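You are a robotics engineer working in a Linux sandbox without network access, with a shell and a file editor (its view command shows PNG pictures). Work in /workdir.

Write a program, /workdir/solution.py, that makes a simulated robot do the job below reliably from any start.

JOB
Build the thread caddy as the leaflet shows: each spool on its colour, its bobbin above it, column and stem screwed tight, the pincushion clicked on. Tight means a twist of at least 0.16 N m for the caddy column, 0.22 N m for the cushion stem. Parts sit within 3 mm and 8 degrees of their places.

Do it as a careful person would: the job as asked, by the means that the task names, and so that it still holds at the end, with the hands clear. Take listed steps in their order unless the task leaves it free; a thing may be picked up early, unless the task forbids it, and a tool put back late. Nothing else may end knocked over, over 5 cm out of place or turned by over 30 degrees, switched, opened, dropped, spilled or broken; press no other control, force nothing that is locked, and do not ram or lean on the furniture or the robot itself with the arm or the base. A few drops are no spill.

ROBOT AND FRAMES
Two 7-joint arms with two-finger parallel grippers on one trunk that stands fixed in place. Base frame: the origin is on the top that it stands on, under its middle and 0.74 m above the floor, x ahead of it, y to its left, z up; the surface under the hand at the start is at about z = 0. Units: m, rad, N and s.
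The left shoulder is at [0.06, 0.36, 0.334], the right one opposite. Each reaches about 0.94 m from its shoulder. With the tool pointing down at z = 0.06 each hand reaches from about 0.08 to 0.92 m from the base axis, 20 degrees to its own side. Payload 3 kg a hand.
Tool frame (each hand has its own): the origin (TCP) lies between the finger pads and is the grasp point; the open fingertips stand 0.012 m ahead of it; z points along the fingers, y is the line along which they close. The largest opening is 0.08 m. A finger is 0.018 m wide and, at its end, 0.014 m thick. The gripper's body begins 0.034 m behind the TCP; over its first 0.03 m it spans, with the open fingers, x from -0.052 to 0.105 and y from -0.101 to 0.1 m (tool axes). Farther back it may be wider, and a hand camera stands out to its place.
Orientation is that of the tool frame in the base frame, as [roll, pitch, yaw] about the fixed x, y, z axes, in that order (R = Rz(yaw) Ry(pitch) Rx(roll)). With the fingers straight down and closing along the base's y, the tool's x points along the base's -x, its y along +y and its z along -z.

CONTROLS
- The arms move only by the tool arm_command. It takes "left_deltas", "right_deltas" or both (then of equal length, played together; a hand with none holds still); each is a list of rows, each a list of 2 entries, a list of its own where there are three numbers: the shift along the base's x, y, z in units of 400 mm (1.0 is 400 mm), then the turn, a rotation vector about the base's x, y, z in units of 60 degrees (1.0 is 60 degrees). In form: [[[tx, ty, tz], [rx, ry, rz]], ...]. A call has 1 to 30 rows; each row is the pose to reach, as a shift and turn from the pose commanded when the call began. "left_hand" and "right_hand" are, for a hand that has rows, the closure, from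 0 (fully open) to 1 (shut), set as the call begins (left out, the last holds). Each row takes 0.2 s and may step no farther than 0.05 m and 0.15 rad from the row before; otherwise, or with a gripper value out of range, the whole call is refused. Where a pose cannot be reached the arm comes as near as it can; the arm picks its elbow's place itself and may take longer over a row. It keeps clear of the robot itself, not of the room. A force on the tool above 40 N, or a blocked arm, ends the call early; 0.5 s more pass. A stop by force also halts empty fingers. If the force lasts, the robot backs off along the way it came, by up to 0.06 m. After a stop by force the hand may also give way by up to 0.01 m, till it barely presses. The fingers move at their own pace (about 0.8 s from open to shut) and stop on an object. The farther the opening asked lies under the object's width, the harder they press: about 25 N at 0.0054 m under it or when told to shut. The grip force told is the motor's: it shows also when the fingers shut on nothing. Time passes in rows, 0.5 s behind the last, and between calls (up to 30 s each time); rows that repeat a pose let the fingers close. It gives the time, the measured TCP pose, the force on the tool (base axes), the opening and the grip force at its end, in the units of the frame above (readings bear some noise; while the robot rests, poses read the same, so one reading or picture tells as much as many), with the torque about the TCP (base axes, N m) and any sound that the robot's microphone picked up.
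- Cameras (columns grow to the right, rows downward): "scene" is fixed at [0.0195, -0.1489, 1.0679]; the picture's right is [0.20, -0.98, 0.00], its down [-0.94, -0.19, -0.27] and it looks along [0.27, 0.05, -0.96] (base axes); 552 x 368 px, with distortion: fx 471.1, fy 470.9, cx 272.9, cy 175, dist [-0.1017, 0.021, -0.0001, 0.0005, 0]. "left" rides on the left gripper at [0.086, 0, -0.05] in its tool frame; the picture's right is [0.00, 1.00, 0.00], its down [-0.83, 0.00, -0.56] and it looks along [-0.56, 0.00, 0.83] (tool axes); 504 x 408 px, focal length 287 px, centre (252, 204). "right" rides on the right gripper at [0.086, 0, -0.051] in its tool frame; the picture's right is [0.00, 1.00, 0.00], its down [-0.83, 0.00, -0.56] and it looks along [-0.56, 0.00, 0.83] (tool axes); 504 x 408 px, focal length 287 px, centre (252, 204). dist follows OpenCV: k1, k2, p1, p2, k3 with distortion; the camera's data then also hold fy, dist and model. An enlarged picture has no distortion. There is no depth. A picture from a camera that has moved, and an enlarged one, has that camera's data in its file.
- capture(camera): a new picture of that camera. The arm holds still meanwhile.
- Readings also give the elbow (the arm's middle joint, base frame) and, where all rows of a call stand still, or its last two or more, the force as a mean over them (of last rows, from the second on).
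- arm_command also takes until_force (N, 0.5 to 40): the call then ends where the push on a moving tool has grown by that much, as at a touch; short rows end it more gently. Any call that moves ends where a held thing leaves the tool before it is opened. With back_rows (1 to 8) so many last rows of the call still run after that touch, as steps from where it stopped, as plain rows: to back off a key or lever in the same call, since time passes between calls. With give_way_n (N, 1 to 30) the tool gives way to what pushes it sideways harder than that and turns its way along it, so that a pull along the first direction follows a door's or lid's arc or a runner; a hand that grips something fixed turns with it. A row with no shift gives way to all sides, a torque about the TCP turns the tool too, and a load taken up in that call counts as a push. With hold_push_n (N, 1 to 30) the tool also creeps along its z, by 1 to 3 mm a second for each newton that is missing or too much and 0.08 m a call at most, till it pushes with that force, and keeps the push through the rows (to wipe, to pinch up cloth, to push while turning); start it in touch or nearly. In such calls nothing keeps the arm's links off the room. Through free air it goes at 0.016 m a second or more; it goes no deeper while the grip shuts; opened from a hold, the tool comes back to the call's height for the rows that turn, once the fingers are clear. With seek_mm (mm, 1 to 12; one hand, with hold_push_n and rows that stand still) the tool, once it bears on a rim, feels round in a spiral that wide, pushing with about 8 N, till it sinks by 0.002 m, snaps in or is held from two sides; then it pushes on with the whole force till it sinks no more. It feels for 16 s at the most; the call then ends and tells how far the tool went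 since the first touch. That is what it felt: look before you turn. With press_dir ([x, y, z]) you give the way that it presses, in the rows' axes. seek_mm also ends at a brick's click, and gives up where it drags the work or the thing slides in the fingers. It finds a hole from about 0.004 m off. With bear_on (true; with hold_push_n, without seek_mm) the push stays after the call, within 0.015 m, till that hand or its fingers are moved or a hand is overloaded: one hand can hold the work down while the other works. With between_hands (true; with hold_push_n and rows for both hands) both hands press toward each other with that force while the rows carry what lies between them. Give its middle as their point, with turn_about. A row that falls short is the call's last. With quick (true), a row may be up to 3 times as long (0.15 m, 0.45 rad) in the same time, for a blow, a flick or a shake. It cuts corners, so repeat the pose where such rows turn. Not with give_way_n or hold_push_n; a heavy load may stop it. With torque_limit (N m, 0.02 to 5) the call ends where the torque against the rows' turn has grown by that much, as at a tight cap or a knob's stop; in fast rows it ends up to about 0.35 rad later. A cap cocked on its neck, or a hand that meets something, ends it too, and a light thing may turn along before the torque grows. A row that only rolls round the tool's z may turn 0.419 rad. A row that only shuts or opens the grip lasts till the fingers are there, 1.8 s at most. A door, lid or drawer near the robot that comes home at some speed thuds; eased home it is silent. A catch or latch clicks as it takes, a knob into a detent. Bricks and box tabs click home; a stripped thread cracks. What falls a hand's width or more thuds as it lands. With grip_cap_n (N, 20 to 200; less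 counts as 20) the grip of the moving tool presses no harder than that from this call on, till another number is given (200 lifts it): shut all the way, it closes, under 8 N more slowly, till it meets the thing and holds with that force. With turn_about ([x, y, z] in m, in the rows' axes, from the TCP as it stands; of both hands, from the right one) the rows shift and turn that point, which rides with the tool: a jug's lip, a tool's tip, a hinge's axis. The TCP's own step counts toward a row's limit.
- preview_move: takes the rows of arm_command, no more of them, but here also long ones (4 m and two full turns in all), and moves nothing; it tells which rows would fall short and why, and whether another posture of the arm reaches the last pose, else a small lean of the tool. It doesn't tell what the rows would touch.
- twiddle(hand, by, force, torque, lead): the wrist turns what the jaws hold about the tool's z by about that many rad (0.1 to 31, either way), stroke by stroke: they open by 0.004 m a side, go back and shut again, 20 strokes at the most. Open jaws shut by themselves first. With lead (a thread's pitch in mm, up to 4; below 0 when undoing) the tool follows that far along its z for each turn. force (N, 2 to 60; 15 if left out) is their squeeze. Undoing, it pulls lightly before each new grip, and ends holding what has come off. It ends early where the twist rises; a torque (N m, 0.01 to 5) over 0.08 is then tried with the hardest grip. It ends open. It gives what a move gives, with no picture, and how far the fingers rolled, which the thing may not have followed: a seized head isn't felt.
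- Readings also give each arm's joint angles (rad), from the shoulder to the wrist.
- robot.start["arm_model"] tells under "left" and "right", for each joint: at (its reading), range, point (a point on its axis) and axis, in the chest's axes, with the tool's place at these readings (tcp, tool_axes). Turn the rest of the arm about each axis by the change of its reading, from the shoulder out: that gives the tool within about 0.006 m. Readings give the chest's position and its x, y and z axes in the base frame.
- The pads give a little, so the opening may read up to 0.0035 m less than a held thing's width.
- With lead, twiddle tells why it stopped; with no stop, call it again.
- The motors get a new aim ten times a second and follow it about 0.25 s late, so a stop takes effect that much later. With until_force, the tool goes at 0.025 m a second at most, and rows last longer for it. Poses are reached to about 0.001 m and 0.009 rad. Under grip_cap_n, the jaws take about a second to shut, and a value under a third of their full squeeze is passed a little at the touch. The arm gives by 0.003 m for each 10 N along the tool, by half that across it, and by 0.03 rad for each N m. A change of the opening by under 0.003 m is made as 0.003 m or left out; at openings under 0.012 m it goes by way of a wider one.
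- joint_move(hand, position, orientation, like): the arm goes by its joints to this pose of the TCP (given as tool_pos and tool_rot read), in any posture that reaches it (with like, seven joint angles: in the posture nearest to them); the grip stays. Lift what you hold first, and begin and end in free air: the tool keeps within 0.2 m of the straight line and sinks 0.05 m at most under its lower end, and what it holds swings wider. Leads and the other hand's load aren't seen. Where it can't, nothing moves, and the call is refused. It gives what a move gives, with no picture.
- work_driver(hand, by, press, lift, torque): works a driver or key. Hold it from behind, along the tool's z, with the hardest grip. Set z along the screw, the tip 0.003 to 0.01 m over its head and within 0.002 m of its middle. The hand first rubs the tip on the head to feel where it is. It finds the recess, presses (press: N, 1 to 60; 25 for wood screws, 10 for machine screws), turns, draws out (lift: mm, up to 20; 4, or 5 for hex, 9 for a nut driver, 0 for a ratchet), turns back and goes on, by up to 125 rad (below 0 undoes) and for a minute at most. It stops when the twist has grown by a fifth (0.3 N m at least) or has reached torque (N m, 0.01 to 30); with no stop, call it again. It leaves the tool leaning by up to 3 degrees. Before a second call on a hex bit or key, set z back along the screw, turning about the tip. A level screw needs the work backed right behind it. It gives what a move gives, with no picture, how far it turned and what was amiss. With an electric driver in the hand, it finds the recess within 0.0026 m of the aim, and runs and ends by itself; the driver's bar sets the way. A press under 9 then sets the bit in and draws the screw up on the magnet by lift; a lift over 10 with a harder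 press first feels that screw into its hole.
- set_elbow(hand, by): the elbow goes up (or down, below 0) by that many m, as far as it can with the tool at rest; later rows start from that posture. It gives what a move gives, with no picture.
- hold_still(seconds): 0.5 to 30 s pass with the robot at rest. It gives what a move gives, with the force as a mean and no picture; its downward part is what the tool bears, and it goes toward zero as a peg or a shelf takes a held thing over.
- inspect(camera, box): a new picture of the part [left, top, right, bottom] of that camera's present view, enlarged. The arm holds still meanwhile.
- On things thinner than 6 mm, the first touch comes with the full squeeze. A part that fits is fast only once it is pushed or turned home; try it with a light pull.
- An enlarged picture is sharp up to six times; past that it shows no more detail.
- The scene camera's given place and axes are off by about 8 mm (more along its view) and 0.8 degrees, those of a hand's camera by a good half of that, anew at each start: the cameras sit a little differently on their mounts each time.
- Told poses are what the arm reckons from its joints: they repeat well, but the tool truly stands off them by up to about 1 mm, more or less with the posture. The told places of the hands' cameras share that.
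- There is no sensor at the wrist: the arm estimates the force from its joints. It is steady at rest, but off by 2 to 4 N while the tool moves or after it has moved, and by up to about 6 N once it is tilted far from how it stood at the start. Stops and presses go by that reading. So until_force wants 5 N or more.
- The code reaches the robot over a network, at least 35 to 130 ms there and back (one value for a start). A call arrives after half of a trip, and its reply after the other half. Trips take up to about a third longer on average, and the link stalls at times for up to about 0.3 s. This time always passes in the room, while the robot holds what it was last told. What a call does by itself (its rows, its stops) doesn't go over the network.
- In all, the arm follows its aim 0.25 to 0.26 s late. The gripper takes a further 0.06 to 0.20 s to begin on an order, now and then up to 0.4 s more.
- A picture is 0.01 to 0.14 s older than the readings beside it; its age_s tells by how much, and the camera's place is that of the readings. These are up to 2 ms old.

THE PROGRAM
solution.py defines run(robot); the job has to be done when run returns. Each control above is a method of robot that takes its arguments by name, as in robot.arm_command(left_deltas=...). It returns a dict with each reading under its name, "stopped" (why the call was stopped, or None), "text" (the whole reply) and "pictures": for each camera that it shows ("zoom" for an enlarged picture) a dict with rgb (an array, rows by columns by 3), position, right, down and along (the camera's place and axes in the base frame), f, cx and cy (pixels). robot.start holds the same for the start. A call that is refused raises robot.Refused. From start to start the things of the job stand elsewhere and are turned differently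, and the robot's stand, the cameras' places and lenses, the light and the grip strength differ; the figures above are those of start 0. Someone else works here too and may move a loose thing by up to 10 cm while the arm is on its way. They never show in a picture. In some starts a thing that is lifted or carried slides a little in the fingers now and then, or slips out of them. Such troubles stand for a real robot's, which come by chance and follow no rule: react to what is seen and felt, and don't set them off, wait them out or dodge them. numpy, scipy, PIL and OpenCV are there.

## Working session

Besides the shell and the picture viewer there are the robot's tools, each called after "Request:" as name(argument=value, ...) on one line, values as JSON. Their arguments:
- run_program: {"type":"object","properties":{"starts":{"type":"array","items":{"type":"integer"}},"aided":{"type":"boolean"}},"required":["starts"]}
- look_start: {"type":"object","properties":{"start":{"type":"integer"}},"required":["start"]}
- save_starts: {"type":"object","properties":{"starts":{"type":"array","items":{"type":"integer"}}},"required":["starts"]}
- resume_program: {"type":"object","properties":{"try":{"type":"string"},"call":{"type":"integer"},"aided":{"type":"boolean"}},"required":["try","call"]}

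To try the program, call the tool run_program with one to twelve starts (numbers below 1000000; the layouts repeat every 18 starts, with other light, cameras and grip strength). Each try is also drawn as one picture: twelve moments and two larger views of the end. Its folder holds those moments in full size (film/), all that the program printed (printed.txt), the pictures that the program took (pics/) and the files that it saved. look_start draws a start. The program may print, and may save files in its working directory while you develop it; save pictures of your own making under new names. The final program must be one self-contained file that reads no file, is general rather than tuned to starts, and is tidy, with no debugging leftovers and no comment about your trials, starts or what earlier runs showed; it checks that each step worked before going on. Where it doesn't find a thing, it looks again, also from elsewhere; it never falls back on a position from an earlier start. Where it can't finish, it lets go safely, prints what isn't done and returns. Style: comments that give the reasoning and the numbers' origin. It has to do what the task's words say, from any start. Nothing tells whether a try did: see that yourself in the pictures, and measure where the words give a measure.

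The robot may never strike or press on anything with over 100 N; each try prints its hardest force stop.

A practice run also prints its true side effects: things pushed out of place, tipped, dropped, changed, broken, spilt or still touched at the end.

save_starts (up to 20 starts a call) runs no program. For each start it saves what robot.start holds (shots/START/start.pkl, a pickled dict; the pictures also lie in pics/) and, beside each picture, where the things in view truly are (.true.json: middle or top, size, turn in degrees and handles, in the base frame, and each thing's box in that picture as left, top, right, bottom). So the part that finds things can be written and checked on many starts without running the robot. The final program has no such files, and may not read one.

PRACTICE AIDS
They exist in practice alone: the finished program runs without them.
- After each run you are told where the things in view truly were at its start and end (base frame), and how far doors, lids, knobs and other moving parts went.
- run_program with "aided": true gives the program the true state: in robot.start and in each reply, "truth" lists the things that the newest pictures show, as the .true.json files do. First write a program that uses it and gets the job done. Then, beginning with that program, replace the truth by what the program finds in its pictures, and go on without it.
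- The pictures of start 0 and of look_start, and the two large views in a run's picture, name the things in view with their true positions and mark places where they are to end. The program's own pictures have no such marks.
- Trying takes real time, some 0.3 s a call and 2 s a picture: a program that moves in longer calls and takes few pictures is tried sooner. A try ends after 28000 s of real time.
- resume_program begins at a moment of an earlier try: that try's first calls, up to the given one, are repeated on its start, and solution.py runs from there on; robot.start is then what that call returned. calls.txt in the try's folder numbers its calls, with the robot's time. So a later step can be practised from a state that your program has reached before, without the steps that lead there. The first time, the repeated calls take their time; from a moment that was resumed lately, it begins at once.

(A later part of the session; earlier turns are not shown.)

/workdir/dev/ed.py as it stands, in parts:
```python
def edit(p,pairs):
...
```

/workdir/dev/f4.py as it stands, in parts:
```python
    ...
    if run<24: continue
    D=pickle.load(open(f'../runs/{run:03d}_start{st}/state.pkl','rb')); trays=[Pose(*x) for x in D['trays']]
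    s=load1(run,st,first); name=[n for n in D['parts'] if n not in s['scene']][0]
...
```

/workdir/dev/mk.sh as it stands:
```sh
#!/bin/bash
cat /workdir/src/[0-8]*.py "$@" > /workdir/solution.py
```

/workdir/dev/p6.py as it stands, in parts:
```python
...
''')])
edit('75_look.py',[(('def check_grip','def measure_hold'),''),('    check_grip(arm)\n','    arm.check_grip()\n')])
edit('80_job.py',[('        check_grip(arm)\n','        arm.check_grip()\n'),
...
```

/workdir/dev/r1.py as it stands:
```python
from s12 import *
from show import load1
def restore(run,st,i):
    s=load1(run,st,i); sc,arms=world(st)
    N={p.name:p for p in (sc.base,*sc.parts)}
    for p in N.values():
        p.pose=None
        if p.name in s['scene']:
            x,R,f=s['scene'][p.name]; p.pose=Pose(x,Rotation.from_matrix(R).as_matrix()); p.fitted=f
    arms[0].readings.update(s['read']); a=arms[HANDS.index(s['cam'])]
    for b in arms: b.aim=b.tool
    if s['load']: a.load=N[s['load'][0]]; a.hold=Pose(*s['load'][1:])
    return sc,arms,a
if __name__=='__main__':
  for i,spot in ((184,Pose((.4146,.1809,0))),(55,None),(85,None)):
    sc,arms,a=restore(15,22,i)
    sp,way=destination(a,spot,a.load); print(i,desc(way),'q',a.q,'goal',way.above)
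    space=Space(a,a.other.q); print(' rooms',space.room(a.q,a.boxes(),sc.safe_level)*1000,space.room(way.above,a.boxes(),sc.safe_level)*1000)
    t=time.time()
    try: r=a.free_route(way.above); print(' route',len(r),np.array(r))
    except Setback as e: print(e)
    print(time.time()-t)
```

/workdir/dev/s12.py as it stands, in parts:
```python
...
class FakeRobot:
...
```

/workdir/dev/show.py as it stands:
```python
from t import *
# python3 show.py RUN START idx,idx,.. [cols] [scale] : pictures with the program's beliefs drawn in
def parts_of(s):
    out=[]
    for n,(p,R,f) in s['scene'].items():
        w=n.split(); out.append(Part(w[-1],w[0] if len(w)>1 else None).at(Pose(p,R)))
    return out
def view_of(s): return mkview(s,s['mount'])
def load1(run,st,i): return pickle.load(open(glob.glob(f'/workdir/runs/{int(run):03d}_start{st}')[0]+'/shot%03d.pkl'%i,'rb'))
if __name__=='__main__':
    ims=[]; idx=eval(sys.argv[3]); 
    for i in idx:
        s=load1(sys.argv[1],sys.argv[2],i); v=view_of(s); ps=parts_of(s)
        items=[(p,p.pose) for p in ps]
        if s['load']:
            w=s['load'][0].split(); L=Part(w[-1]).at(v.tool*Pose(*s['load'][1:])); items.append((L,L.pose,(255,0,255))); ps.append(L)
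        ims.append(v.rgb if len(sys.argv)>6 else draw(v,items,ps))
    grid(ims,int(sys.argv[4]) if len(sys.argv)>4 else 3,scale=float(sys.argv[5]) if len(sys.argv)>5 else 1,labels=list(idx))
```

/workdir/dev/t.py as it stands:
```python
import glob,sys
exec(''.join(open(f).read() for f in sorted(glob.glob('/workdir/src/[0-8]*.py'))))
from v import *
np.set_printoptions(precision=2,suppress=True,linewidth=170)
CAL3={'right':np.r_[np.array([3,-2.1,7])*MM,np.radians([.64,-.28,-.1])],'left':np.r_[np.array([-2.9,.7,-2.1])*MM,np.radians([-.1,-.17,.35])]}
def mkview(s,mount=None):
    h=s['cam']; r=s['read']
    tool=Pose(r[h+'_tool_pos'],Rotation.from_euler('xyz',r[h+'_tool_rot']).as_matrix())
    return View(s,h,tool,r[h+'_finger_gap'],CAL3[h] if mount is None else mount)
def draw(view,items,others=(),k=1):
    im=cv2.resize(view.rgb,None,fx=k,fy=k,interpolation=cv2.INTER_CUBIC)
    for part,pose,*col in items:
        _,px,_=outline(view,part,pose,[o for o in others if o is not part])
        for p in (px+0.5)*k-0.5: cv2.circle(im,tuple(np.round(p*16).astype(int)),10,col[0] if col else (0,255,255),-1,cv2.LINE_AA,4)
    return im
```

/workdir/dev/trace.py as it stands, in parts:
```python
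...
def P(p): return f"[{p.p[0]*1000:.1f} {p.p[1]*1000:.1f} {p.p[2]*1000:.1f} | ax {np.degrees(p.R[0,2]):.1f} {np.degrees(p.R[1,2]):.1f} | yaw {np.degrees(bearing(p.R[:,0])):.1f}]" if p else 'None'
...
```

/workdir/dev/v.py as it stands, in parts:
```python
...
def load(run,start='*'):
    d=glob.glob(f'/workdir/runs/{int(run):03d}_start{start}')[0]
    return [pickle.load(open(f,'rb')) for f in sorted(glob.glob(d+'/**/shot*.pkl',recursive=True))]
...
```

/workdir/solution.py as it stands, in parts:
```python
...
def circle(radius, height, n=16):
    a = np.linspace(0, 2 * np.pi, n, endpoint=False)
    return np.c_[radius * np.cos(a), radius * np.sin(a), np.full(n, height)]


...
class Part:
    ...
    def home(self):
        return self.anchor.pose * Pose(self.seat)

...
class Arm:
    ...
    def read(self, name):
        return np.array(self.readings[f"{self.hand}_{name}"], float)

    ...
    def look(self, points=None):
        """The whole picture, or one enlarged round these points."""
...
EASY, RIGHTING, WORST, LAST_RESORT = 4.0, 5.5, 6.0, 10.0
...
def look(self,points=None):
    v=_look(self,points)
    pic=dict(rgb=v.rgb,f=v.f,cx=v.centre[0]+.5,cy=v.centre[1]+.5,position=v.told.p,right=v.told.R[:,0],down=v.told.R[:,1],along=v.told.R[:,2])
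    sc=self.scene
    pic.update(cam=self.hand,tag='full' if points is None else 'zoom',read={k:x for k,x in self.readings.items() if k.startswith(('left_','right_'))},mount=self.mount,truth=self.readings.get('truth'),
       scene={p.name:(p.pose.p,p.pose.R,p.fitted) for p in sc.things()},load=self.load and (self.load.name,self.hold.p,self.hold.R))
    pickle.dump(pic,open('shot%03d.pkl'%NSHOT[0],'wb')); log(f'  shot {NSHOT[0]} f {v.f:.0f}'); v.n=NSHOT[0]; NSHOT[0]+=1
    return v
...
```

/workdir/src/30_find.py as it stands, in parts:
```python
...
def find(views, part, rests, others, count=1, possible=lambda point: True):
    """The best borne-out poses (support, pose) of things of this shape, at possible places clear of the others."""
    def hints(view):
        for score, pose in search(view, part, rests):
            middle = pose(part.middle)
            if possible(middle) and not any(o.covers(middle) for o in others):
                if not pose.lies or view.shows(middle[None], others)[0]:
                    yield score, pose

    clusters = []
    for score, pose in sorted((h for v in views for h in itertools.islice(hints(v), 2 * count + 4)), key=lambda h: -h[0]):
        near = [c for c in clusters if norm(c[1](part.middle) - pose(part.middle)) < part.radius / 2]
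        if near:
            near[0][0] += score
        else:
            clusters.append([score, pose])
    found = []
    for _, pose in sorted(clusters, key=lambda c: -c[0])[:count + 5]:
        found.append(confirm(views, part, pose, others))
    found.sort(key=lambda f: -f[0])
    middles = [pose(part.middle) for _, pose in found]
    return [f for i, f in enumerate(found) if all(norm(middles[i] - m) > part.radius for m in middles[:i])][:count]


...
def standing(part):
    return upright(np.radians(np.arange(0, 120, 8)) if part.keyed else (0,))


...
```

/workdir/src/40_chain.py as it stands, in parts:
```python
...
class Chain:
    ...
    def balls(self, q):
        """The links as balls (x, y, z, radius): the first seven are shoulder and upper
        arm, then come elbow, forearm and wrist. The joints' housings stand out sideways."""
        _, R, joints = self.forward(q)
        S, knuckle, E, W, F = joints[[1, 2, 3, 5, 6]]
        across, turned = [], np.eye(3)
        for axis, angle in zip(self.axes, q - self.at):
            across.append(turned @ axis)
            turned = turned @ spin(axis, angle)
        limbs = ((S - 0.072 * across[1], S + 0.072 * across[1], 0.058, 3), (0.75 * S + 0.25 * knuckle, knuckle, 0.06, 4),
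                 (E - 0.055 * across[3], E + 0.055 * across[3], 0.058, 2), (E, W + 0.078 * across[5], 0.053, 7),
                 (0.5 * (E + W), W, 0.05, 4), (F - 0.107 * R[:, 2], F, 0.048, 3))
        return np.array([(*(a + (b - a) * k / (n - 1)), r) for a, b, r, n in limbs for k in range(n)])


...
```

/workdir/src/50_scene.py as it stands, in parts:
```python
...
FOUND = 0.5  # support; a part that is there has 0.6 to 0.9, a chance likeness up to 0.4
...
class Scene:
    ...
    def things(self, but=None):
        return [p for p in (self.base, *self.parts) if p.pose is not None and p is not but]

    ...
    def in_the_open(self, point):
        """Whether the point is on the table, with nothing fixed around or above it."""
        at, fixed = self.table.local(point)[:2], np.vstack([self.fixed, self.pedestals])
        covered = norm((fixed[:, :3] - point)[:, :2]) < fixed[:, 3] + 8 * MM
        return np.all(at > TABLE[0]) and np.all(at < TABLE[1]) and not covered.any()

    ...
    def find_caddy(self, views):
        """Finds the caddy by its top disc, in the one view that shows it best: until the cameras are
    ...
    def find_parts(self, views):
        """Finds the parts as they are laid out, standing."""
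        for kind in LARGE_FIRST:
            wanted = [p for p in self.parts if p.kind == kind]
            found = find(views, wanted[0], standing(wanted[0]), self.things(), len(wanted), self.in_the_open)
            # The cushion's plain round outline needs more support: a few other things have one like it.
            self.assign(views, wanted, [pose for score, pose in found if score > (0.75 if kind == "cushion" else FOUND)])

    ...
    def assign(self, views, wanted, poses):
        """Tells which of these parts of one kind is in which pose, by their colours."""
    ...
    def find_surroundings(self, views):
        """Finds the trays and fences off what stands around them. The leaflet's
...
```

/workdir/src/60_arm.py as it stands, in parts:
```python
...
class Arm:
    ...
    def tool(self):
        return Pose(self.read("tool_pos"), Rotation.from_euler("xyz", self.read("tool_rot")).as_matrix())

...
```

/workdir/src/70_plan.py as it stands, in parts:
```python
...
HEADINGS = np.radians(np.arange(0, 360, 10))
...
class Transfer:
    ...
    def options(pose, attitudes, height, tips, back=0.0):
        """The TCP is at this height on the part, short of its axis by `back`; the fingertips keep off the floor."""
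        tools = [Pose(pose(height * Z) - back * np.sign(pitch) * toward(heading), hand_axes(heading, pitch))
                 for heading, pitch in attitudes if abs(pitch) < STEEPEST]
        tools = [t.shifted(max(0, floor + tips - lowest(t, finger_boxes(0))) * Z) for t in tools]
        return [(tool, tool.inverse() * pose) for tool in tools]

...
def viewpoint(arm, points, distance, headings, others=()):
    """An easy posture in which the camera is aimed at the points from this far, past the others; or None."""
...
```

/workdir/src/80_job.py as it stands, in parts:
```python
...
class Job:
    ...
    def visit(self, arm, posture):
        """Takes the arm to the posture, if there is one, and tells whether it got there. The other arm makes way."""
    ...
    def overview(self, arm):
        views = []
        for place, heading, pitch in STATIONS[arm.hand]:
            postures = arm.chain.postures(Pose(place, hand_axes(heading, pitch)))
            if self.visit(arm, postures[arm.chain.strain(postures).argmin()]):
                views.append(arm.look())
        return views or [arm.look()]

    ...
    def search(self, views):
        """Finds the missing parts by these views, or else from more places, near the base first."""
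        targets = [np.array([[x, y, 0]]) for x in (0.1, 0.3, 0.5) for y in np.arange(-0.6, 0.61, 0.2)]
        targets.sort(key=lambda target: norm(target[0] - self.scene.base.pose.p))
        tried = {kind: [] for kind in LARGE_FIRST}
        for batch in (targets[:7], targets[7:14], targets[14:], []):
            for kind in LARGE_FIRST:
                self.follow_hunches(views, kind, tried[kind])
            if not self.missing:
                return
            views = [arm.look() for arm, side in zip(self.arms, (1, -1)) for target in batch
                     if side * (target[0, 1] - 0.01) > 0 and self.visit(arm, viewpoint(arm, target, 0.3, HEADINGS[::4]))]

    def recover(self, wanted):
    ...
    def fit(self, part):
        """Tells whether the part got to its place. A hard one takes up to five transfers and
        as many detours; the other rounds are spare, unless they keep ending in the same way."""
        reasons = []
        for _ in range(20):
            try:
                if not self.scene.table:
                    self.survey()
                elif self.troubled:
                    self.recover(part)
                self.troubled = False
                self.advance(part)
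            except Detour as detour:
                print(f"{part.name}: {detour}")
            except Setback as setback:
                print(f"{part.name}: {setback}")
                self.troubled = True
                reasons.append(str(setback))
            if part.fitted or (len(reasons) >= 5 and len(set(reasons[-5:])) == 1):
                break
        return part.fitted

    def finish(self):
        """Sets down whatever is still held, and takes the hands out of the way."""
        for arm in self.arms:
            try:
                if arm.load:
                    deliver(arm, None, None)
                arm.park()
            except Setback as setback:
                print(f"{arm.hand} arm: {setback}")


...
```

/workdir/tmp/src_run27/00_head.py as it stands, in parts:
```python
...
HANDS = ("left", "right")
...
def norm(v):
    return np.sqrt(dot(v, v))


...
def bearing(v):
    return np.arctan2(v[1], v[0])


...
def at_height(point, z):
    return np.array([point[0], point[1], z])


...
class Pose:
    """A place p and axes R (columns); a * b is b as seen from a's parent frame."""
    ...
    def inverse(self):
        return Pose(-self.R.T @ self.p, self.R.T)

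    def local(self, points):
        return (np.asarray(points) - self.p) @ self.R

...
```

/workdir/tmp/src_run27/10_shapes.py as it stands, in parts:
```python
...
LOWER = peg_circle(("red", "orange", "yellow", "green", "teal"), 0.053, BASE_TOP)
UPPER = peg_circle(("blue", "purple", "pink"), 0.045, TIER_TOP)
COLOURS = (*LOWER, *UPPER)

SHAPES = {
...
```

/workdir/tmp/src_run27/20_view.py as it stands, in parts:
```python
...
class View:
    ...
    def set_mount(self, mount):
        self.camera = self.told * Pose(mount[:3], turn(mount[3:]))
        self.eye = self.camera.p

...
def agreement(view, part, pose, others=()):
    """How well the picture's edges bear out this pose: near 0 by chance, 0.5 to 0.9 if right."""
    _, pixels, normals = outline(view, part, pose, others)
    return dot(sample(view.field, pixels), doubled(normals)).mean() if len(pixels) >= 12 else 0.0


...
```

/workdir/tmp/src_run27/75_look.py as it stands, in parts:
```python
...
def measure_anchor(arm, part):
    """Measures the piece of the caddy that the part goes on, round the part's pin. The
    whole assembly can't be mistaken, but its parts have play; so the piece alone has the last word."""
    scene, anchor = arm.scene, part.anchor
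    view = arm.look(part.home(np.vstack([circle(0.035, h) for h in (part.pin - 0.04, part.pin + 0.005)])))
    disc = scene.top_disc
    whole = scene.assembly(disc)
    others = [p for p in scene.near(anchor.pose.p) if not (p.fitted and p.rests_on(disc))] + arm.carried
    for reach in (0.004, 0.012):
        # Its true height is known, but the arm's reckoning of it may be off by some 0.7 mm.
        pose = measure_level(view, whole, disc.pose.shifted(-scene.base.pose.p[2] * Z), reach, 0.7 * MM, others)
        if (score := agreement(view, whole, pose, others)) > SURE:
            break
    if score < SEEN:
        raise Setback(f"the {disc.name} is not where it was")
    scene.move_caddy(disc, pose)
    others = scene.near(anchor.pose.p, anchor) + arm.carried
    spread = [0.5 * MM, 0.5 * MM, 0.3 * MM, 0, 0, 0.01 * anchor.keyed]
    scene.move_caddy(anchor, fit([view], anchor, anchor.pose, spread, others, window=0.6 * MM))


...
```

View /workdir/runs/027_start42/film.png

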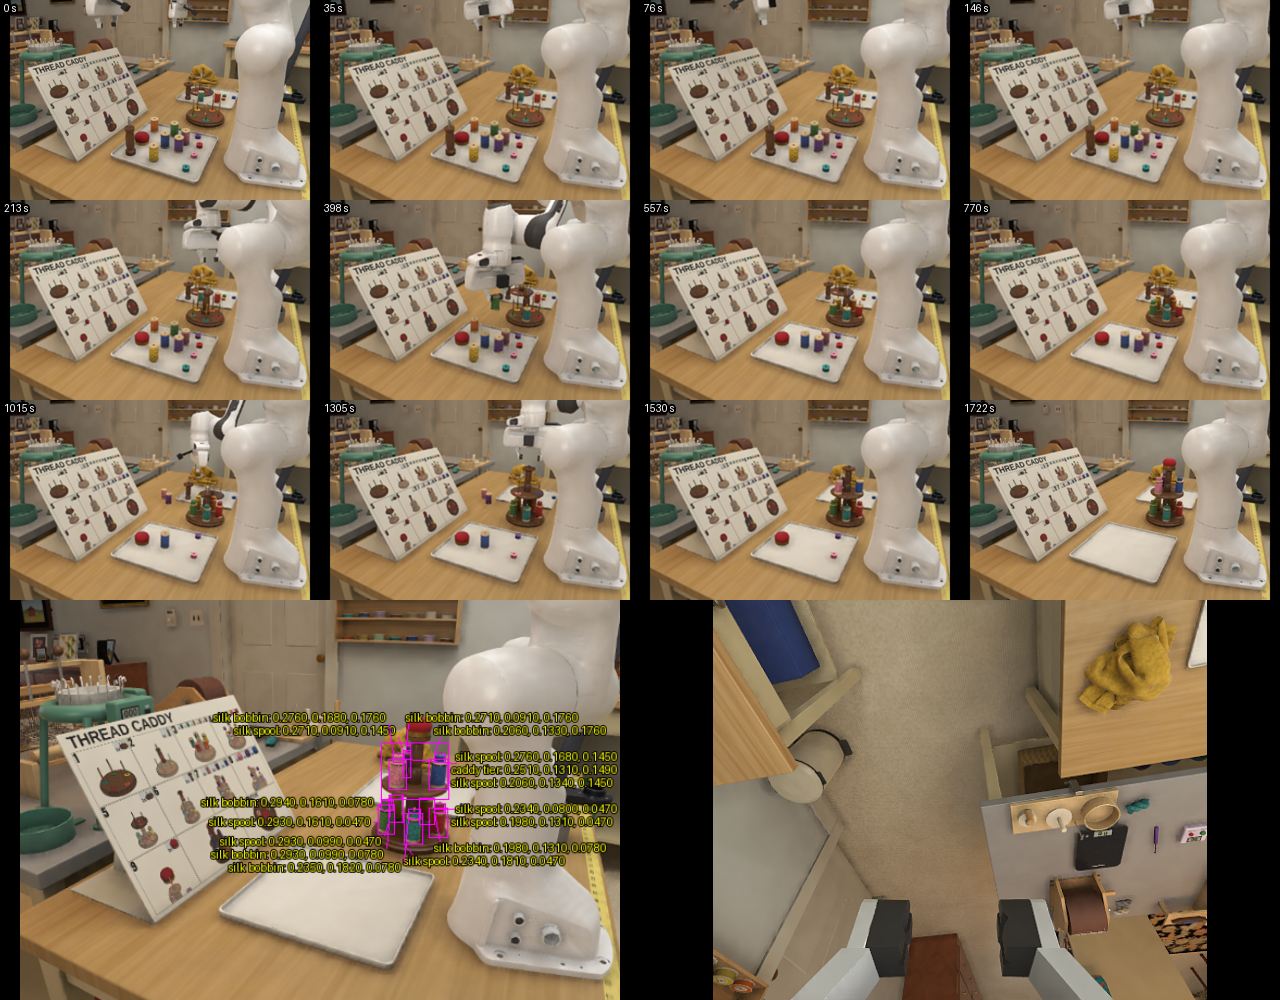

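```bash
cd /workdir; ls runs/027_start42 | grep -v shot; ls runs/027_start42/film; ls runs/027_start42/pics | tail -4; cd dev; cat > y3.py <<'EOF'
from show import *
run=int(sys.argv[1])
for d in sorted(glob.glob(f'../runs/{run:03d}_start*')):
    seq={}
    for f in sorted(glob.glob(d+'/shot*.pkl')):
        s=pickle.load(open(f,'rb'))
        for t in s['truth'] or []:
            n=t.get('name') or t.get('what')
            if n in('caddy foot','caddy tier','caddy column'):
                v=t.get('turn',t.get('turned',t.get('yaw')))
                if not seq.get(n) or seq[n][-1][1]!=v: seq.setdefault(n,[]).append((int(f[-7:-4]),v))
    print(d[-2:],seq)
print(s['truth'][0])
EOF
python y3.py 27; for s in 36 38 40 42 43 45 46 53; do echo $s $(grep -o "ANCHOR.*" ../runs/027_start$s/log.txt | awk '{print $5":"$NF}' | tr -d ']' | tr '\n' ' '); done
```

```text
calls.txt
film
film.png
log.txt
pics
printed.txt
solution.py
state.pkl
00_0s.png
01_35s.png
02_76s.png
03_146s.png
04_213s.png
05_398s.png
06_557s.png
07_770s.png
08_1015s.png
09_1305s.png
10_1530s.png
11_1722s.png
996_zoom.json
996_zoom.png
997_zoom.json
997_zoom.png
36 {'caddy tier': [(0, -85.0), (117, -84.0)]}
38 {'caddy tier': [(0, -79.0), (101, -80.0), (102, -86.0), (105, -87.0), (112, -88.0)]}
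40 {'caddy tier': [(0, -84.0), (111, -83.0), (112, -84.0), (114, -83.0), (121, -82.0)]}
42 {'caddy tier': [(0, -91.0), (123, -92.0), (133, -93.0), (146, -85.0), (149, -90.0), (156, -93.0)]}
43 {'caddy tier': [(0, -86.0), (125, -87.0), (126, -84.0)], 'caddy column': [(1, -91.0), (73, 126.0)]}
45 {'caddy tier': [(0, -84.0), (99, -80.0), (114, -85.0), (124, -86.0)]}
46 {'caddy tier': [(0, -93.0), (119, -91.0)]}
53 {'caddy tier': [(0, -83.0), (109, -84.0), (110, -83.0), (120, -84.0)]}
{'name': 'caddy tier', 'centre': [0.312, 0.015, 0.149], 'size': [0.128, 0.128, 0.078], 'yaw': -84.0, 'tilt': 0, 'foot_top_z': [0.11, 0.188]}
36 0.7:4.9 -0.2:4.9 0.7:4.8 0.2:5.1 0.1:4.9 -0.6:4.8 -0.1:4.9 0.4:5.3 0.1:5.0 0.3:4.9 0.1:4.9 0.2:4.7 21.9:5.2 109.8:6.1 109.8:6.0 110.0:5.8 110.0:5.8 110.3:6.0 109.9:7.0 109.9:7.0 136.2:6.5
38 1.2:3.6 0.2:3.5 0.6:3.3 0.5:3.3 0.3:3.3 0.5:3.4 0.4:3.4 0.3:3.7 -0.0:3.5 0.4:3.5 0.6:3.5 22.2:3.2 110.3:3.2 110.4:2.3 110.5:2.5 110.5:2.2 110.6:2.3 110.4:2.4 110.3:2.3 136.4:2.7
40 0.6:6.3 0.5:6.5 0.8:6.5 0.6:6.5 0.1:6.5 0.6:6.3 0.3:6.6 -0.2:6.5 0.4:6.5 0.2:6.6 0.2:6.5 22.0:6.3 110.2:7.0 110.4:8.1 110.5:8.2 110.3:8.2 110.5:8.3 110.5:8.4 110.2:8.6 110.2:8.7 110.1:8.4 110.2:8.7 110.3:8.7 136.2:9.1
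42 0.5:-0.6 0.5:-0.7 0.3:-0.5 -0.3:-0.6 0.0:-0.7 -0.7:-0.5 -0.1:-0.6 0.2:-0.6 -0.3:-0.5 -0.2:-0.6 -0.3:-0.7 0.3:-0.8 22.0:5.4 21.7:-0.3 110.4:-0.4 109.9:-3.3 110.4:-2.7 109.8:-3.4 110.0:-3.1 109.8:-4.5 110.2:-3.5 110.4:-3.2 136.0:-4.5
43 0.4:5.7 0.1:5.9 0.4:5.9 -0.5:5.8 0.0:5.8 -0.2:5.9 0.2:5.9 -0.1:5.7 0.2:5.9 -0.1:5.8 0.1:5.7 0.1:6.1 22.4:5.8 110.4:5.8 109.9:5.8 110.2:5.8 110.2:5.8 109.8:5.4 109.9:5.4 110.0:5.7 135.6:5.3
45 -0.5:5.5 -0.3:4.1 -1.0:4.2 -0.2:4.1 0.8:4.0 0.5:3.8 -0.6:4.3 -0.6:4.3 0.1:4.0 -0.1:4.8 -0.5:3.7 22.2:4.1 21.9:3.9 110.1:5.1 109.7:4.5 109.3:4.4 109.5:3.7 109.4:4.2 109.4:4.2 110.1:3.5 135.4:3.7
46 1.3:-2.9 -0.4:-2.4 -0.1:-2.6 0.5:-2.8 0.1:-2.6 -0.2:-2.5 0.2:-2.8 0.1:-2.4 0.3:-2.7 -0.1:-2.8 -0.7:-2.5 22.2:-2.6 110.0:-2.7 109.7:-1.1 109.9:-1.5 110.0:-1.3 109.6:-1.1 109.9:-1.4 110.1:-1.1 136.3:-2.0
53 0.5:7.1 0.3:6.9 0.5:6.8 -0.3:6.9 0.0:7.0 -0.2:7.0 -0.0:7.2 0.3:6.8 -0.1:6.9 -0.2:7.1 -0.1:7.0 0.0:7.0 22.0:7.0 110.4:7.0 110.2:6.0 110.1:6.2 110.6:6.0 110.5:6.5 110.7:6.2 110.0:6.4 136.2:6.2
```

```bash
cd /workdir/dev; python - <<'EOF'
from show import *
for i in (130,131,132,148,149):
    s=load1(27,42,i); print(i,{n:(s['scene'][n][0]*1000,round(np.degrees(bearing(s['scene'][n][1][:,0])),1)) for n in('base','column')})
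EOF
OMP_NUM_THREADS=1 python show.py 27 42 "[131,132,148]" 3 1
```

```text
130 {'base': (array([250.09, 131.02,   0.26]), np.float64(-0.8)), 'column': (array([250.09, 131.02,  22.26]), np.float64(-0.8))}
131 {'base': (array([250.73, 130.77,   0.26]), np.float64(-0.4)), 'column': (array([250.73, 130.77,  22.26]), np.float64(-0.4))}
132 {'base': (array([249.97, 130.93,  -0.03]), np.float64(5.4)), 'column': (array([249.97, 130.93,  21.97]), np.float64(5.4))}
148 {'base': (array([249.97, 130.93,  -0.03]), np.float64(5.4)), 'column': (array([249.97, 130.93,  21.97]), np.float64(5.4))}
149 {'base': (array([250.65, 131.02,  -0.25]), np.float64(-0.3)), 'column': (array([250.65, 131.02,  21.75]), np.float64(-0.3))}
```

View /workdir/tmp/a.png

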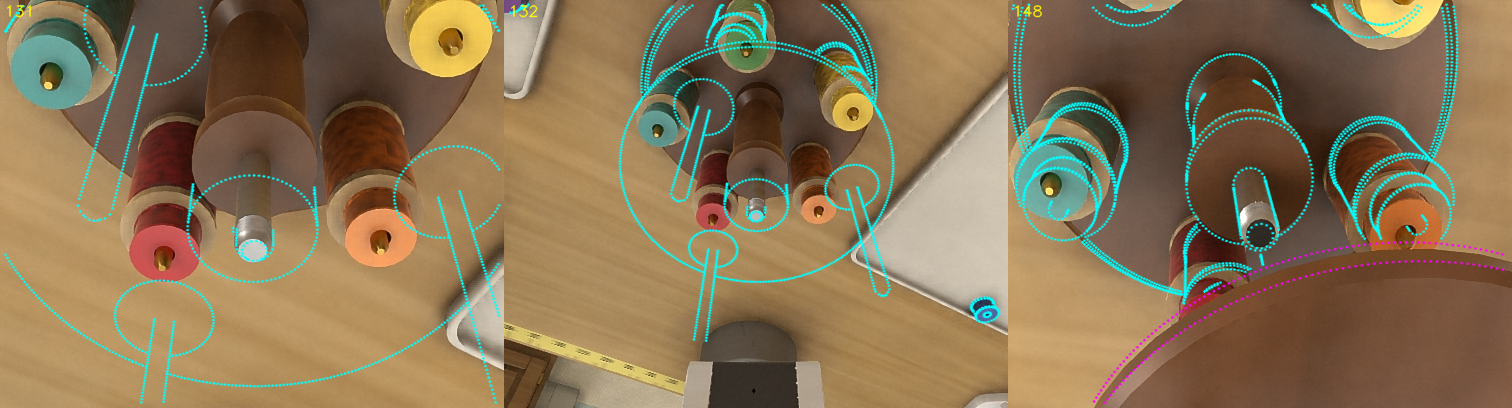

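```bash
cd /workdir/dev; python - <<'EOF'
from ed import edit
edit('75_look.py',[
('''    view = arm.look(part.home(np.vstack([circle(0.035, h) for h in (part.pin - 0.04, part.pin + 0.005)])))
''','''    width = 0.035 + part.radius * part.on_pin  # wide enough to see past the part
    view = arm.look(part.home(np.vstack([circle(width, h) for h in (part.pin - 0.04, part.pin + 0.005)])))
''')])
EOF
./mk.sh; cd ..; awk 'length>120{print FILENAME":"FNR": "length": "$0}' src/*.py; python - <<'EOF'
import ast,re
s=open('/workdir/solution.py').read(); t=ast.parse(s)
names=set()
for n in ast.walk(t):
    if isinstance(n,(ast.FunctionDef,ast.ClassDef)): names.add(n.name)
    if isinstance(n,ast.Name) and isinstance(n.ctx,ast.Store): names.add(n.id)
    if isinstance(n,ast.Attribute) and isinstance(n.ctx,ast.Store): names.add(n.attr)
    if isinstance(n,ast.alias): names.add(n.asname or n.name)
used={n.id for n in ast.walk(t) if isinstance(n,ast.Name) and isinstance(n.ctx,ast.Load)}|{n.attr for n in ast.walk(t) if isinstance(n,ast.Attribute) and isinstance(n.ctx,ast.Load)}
print('unused',names-used)
for f in ast.walk(t):
    if isinstance(f,ast.FunctionDef):
        st={n.id for n in ast.walk(f) if isinstance(n,ast.Name) and isinstance(n.ctx,ast.Store)}|{a.arg for a in f.args.args}
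        ld={n.id for n in ast.walk(f) if isinstance(n,ast.Name) and isinstance(n.ctx,ast.Load)}
        if st-ld-{'_','self'}: print(f.name,st-ld)
EOF
```

```text
src/30_find.py:35: 123:         beside = 1.9 * part.radius / size * np.array([np.cross(Z, rest.axis)[:2] for rest in rests])[which[tuple(peaks.T)]]
src/30_find.py:67: 122:     for score, pose in sorted((h for v in views for h in itertools.islice(hints(v), 2 * count + 4)), key=lambda h: -h[0]):
src/40_chain.py:86: 121:         limbs = ((S - 0.072 * across[1], S + 0.072 * across[1], 0.058, 3), (0.75 * S + 0.25 * knuckle, knuckle, 0.06, 4),
src/50_scene.py:129: 121:             self.assign(views, wanted, [pose for score, pose in found if score > (0.75 if kind == "cushion" else FOUND)])
src/70_plan.py:145: 122:                 yield 0, [(t, t.inverse() * pose) for t, _ in options(pose * Pose(at * [1, 1, 0]), [attitude], height, 0)]
src/80_job.py:265: 121:                      if side * (target[0, 1] - 0.01) > 0 and self.visit(arm, viewpoint(arm, target, 0.3, HEADINGS[::4]))]
unused {'run', '__mul__', '__call__', 'COLOURS', '_', '__init__'}
edges {'eye'}
hides {'grow', 'eye', 'self'}
```

```bash
cd /workdir/dev; grep -ln COLOURS *.py; python - <<'EOF'
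from ed import edit
edit('10_shapes.py',[('COLOURS = (*LOWER, *UPPER)\n','')])
edit('30_find.py',[
('''        beside = 1.9 * part.radius / size * np.array([np.cross(Z, rest.axis)[:2] for rest in rests])[which[tuple(peaks.T)]]
''','''        across = np.array([np.cross(Z, rest.axis)[:2] for rest in rests])
        beside = 1.9 * part.radius / size * across[which[tuple(peaks.T)]]
'''),
('''    clusters = []
    for score, pose in sorted((h for v in views for h in itertools.islice(hints(v), 2 * count + 4)), key=lambda h: -h[0]):
''','''    clusters, likeliest = [], [hint for view in views for hint in itertools.islice(hints(view), 2 * count + 4)]
    for score, pose in sorted(likeliest, key=lambda hint: -hint[0]):
''')])
edit('40_chain.py',[
(('        limbs = ((S','        return np.array([(*(a'),'''        limbs = ((S - 0.072 * across[1], S + 0.072 * across[1], 0.058, 3),
                 (0.75 * S + 0.25 * knuckle, knuckle, 0.06, 4),
                 (E - 0.055 * across[3], E + 0.055 * across[3], 0.058, 2),
                 (E, W + 0.078 * across[5], 0.053, 7),
                 (0.5 * (E + W), W, 0.05, 4),
                 (F - 0.107 * R[:, 2], F, 0.048, 3))
''')])
edit('50_scene.py',[
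('''            self.assign(views, wanted, [pose for score, pose in found if score > (0.75 if kind == "cushion" else FOUND)])
''','''            least = 0.75 if kind == "cushion" else FOUND
            self.assign(views, wanted, [pose for score, pose in found if score > least])
''')])
edit('70_plan.py',[
('''                yield 0, [(t, t.inverse() * pose) for t, _ in options(pose * Pose(at * [1, 1, 0]), [attitude], height, 0)]
''','''                tool, _ = options(pose * Pose(at_height(at, 0)), [attitude], height, 0)[0]
                yield 0, [(tool, tool.inverse() * pose)]
''')])
edit('80_job.py',[
('''            views = [arm.look() for arm, side in zip(self.arms, (1, -1)) for target in batch
                     if side * (target[0, 1] - 0.01) > 0 and self.visit(arm, viewpoint(arm, target, 0.3, HEADINGS[::4]))]
''','''            views = []
            for target in sorted(batch, key=lambda target: -target[0, 1]):
                arm = self.arms[0 if target[0, 1] > 0.1 else 1]
                if self.visit(arm, viewpoint(arm, target, 0.3, HEADINGS[::4])):
                    views.append(arm.look())
'''),
('''            except Setback as setback:
                print(f"{part.name}: {setback}")
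''','''            except (Setback, ValueError) as setback:  # the latter if a picture leaves a fit without a solution
                print(f"{part.name}: {setback}")
'''),
('''        """Sets down whatever is still held, and takes the hands out of the way."""
        for arm in self.arms:
''','''        """Sets down whatever is still held and takes the hands out of the way, in up to three tries each."""
        for arm in self.arms * 3:
''')])
EOF
sed -n 138,150p ../src/70_plan.py
```

```text
s10.py
s10b.py
s11.py
            # By its head it can be stood up; by its middle or foot it can at least be laid elsewhere.
            places = [min(height, part.length), part.length / 2] + [4 * MM] * (part.kind in SCREWS)
            for heading, place, (cost, tips) in itertools.product(headings, places, ((0, 3), (0.8, 7.5), (2, 11.5))):
                if tips * MM < part.radius:
                    yield cost, options(pose, [(heading, tilt)], place, tips * MM)
        elif part.kind == "tier":
            for at, attitude in itertools.product(UPPER.values(), attitudes[::3]):
                tool, _ = options(pose * Pose(at_height(at, 0)), [attitude], height, 0)[0]
                yield 0, [(tool, tool.inverse() * pose)]
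        elif part.kind == "bobbin":
            # The pads' edge crosses its axis 3 mm over its underside, or at most 8 mm: the hand stays
            # higher to clear a rim or spools, or a tilted one stops short to keep off a pedestal.
            corner = 0.012 * abs(np.sin(tilt)) - 0.009 * np.cos(tilt)
```

```bash
cd /workdir/dev; python - <<'EOF'
from ed import edit
edit('70_plan.py',[
('''                tool, _ = options(pose * Pose(at_height(at, 0)), [attitude], height, 0)[0]
                yield 0, [(tool, tool.inverse() * pose)]
''','''                on_peg = options(pose * Pose(at_height(at, 0)), [attitude], height, 0)
                yield 0, [(tool, tool.inverse() * pose) for tool, _ in on_peg]
''')])
EOF
cat > f8.py <<'EOF'
# replays the survey of earlier runs with the present finder
from r1 import *
from show import view_of
for run,st in [(27,s) for s in (36,38,40,42,43,45,46,53)]+[(24,12),(24,13),(24,15),(26,1)]:
    D=pickle.load(open(f'../runs/{run:03d}_start{st}/state.pkl','rb'))
    S=[load1(run,st,i) for i in range(8)]; sc=Scene(FakeRobot(st).start)
    V=[mkview(s,np.zeros(6)) for s in S]; t=time.process_time(); sc.find_caddy(V); e0=norm(sc.base.pose.p-D['parts']['base'][0])
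    for v in V: v.set_mount(D['mounts'][HANDS.index(v.hand)])
    sc.base.pose=Pose(*D['parts']['base'][:2]); sc.find_surroundings(V); sc.find_parts(V)
    print(st,'base %.1f'%(e0*1000),'trays',len(sc.trays),'missing',[p.name for p in sc.parts if p.pose is None],'max diff %.1f'%max(norm(p.pose.p-D['parts'][p.name][0])*1000 for p in sc.things()),'%.0fs'%(time.process_time()-t),flush=True)
EOF
OMP_NUM_THREADS=1 timeout 570 python f8.py & OMP_NUM_THREADS=1 timeout 500 python s12.py 1 3 | cut -c1-200; wait
```

```text
36 base 2.8 trays 2 missing [] max diff 0.0 16s
38 base 5.1 trays 2 missing [] max diff 0.1 15s
40 base 6.0 trays 2 missing [] max diff 0.0 15s
42 base 5.2 trays 2 missing [] max diff 0.0 15s
43 base 1.5 trays 2 missing [] max diff 0.0 14s
45 base 7.8 trays 2 missing ['column'] max diff 0.0 15s
46 base 4.5 trays 2 missing [] max diff 0.0 15s
53 base 5.8 trays 2 missing [] max diff 0.0 15s
12 base 2.6 trays 2 missing [] max diff 0.0 16s
START 1 [ 0.31  0.1  -0.  ] 2 12990
teal bobbin   [0.29 0.45] |  l 2.15 hd   80 p -0.86 d0 > l 2.53 hd   47 p -0.86 d0 21.1s
total 78s
START 3 [0.3  0.09 0.  ] 2 12990
red bobbin    [0.33 0.33] | pink spool r 0.20 hd -140 p 0.00 d0 > r 0.26 hd   18 p 0.00 d0 to [0.45 0.03] |  r 0.52 hd -140 p 0.00 d0 > r 0.61 hd -156 p 0.00 d0 16.6s
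total 61s
13 base 1.5 trays 2 missing [] max diff 0.0 16s
15 base 2.1 trays 2 missing [] max diff 0.0 16sTraceback (most recent call last):
  File "/workdir/dev/f8.py", line 5, in <module>
    D=pickle.load(open(f'../runs/{run:03d}_start{st}/state.pkl','rb'))
                  ~~~~^^^^^^^^^^^^^^^^^^^^^^^^^^^^^^^^^^^^^^^^^^^^^^^
FileNotFoundError: [Errno 2] No such file or directory: '../runs/026_start1/state.pkl'
```

```bash
cd /workdir/dev; grep -n "RECOGNISE\|MOUNTS\|  column" ../runs/027_start45/log.txt | head -5; cat > f9.py <<'EOF'
from r1 import *
run,st=27,45
D=pickle.load(open(f'../runs/{run:03d}_start{st}/state.pkl','rb'))
S=[load1(run,st,i) for i in range(8)]; sc=Scene(FakeRobot(st).start)
V=[mkview(s,D['mounts'][HANDS.index(s['cam'])]) for s in S]
sc.base.pose=Pose(*D['parts']['base'][:2]); sc.find_surroundings(V)
c=sc.parts[0]; P=Pose(*D['parts']['column'][:2]); print(P.p,sc.in_the_open(P.p),[t.pose.local(P.p) for t in sc.trays],[round(float(agreement(v,c,P)),2) for v in V])
for s,p in find(V,c,standing(c),sc.things(),3,sc.in_the_open): print(s,p.p)
EOF
OMP_NUM_THREADS=1 timeout 570 python f9.py
```

```text
1:====  column
57:  RECOGNISE column [413.33 365.69  65.  ] lean 0 -> (array([413.29, 366.69,  64.98]), 'lean 0 brg 0', '0.74') last 0.74 1.0s
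58:MOUNTS [array([-2.68, -6.57,  2.06,  3.44, -1.5 ,  6.12]), array([ 3.44, -2.52, -4.38,  0.9 ,  4.13, -7.21])]
60:     column [413.3 366.7 4.0 | ax 0.0 0.0 | yaw 0.0]
675:  RECOGNISE tier [ 375.6  -237.68   17.  ] lean 0 -> (array([ 375.47, -238.01,   16.15]), 'lean 0 brg 0', '0.87') last 0.87 3.5s
[0.41 0.37 0.  ] True [array([0.09, 0.08, 0.  ]), array([0.09, 0.6 , 0.  ])] [0.55, 0.43, 0.0, 0.54, 0.0, 0.86, 0.37, 0.0]
0.4818942523657069 [0.41 0.37 0.  ]
0.232658734478825 [ 0.32 -0.18  0.  ]
0.21840729181841864 [ 0.47 -0.15  0.  ]
```

```bash
cd /workdir
cp -r src tmp/src_run29; dev/mk.sh dev/trace.py; python -c "import ast;ast.parse(open('/workdir/solution.py').read())"; df -h /workdir | tail -1
```

```text
/dev/vda        252G  7.0G   75G   9% /
```

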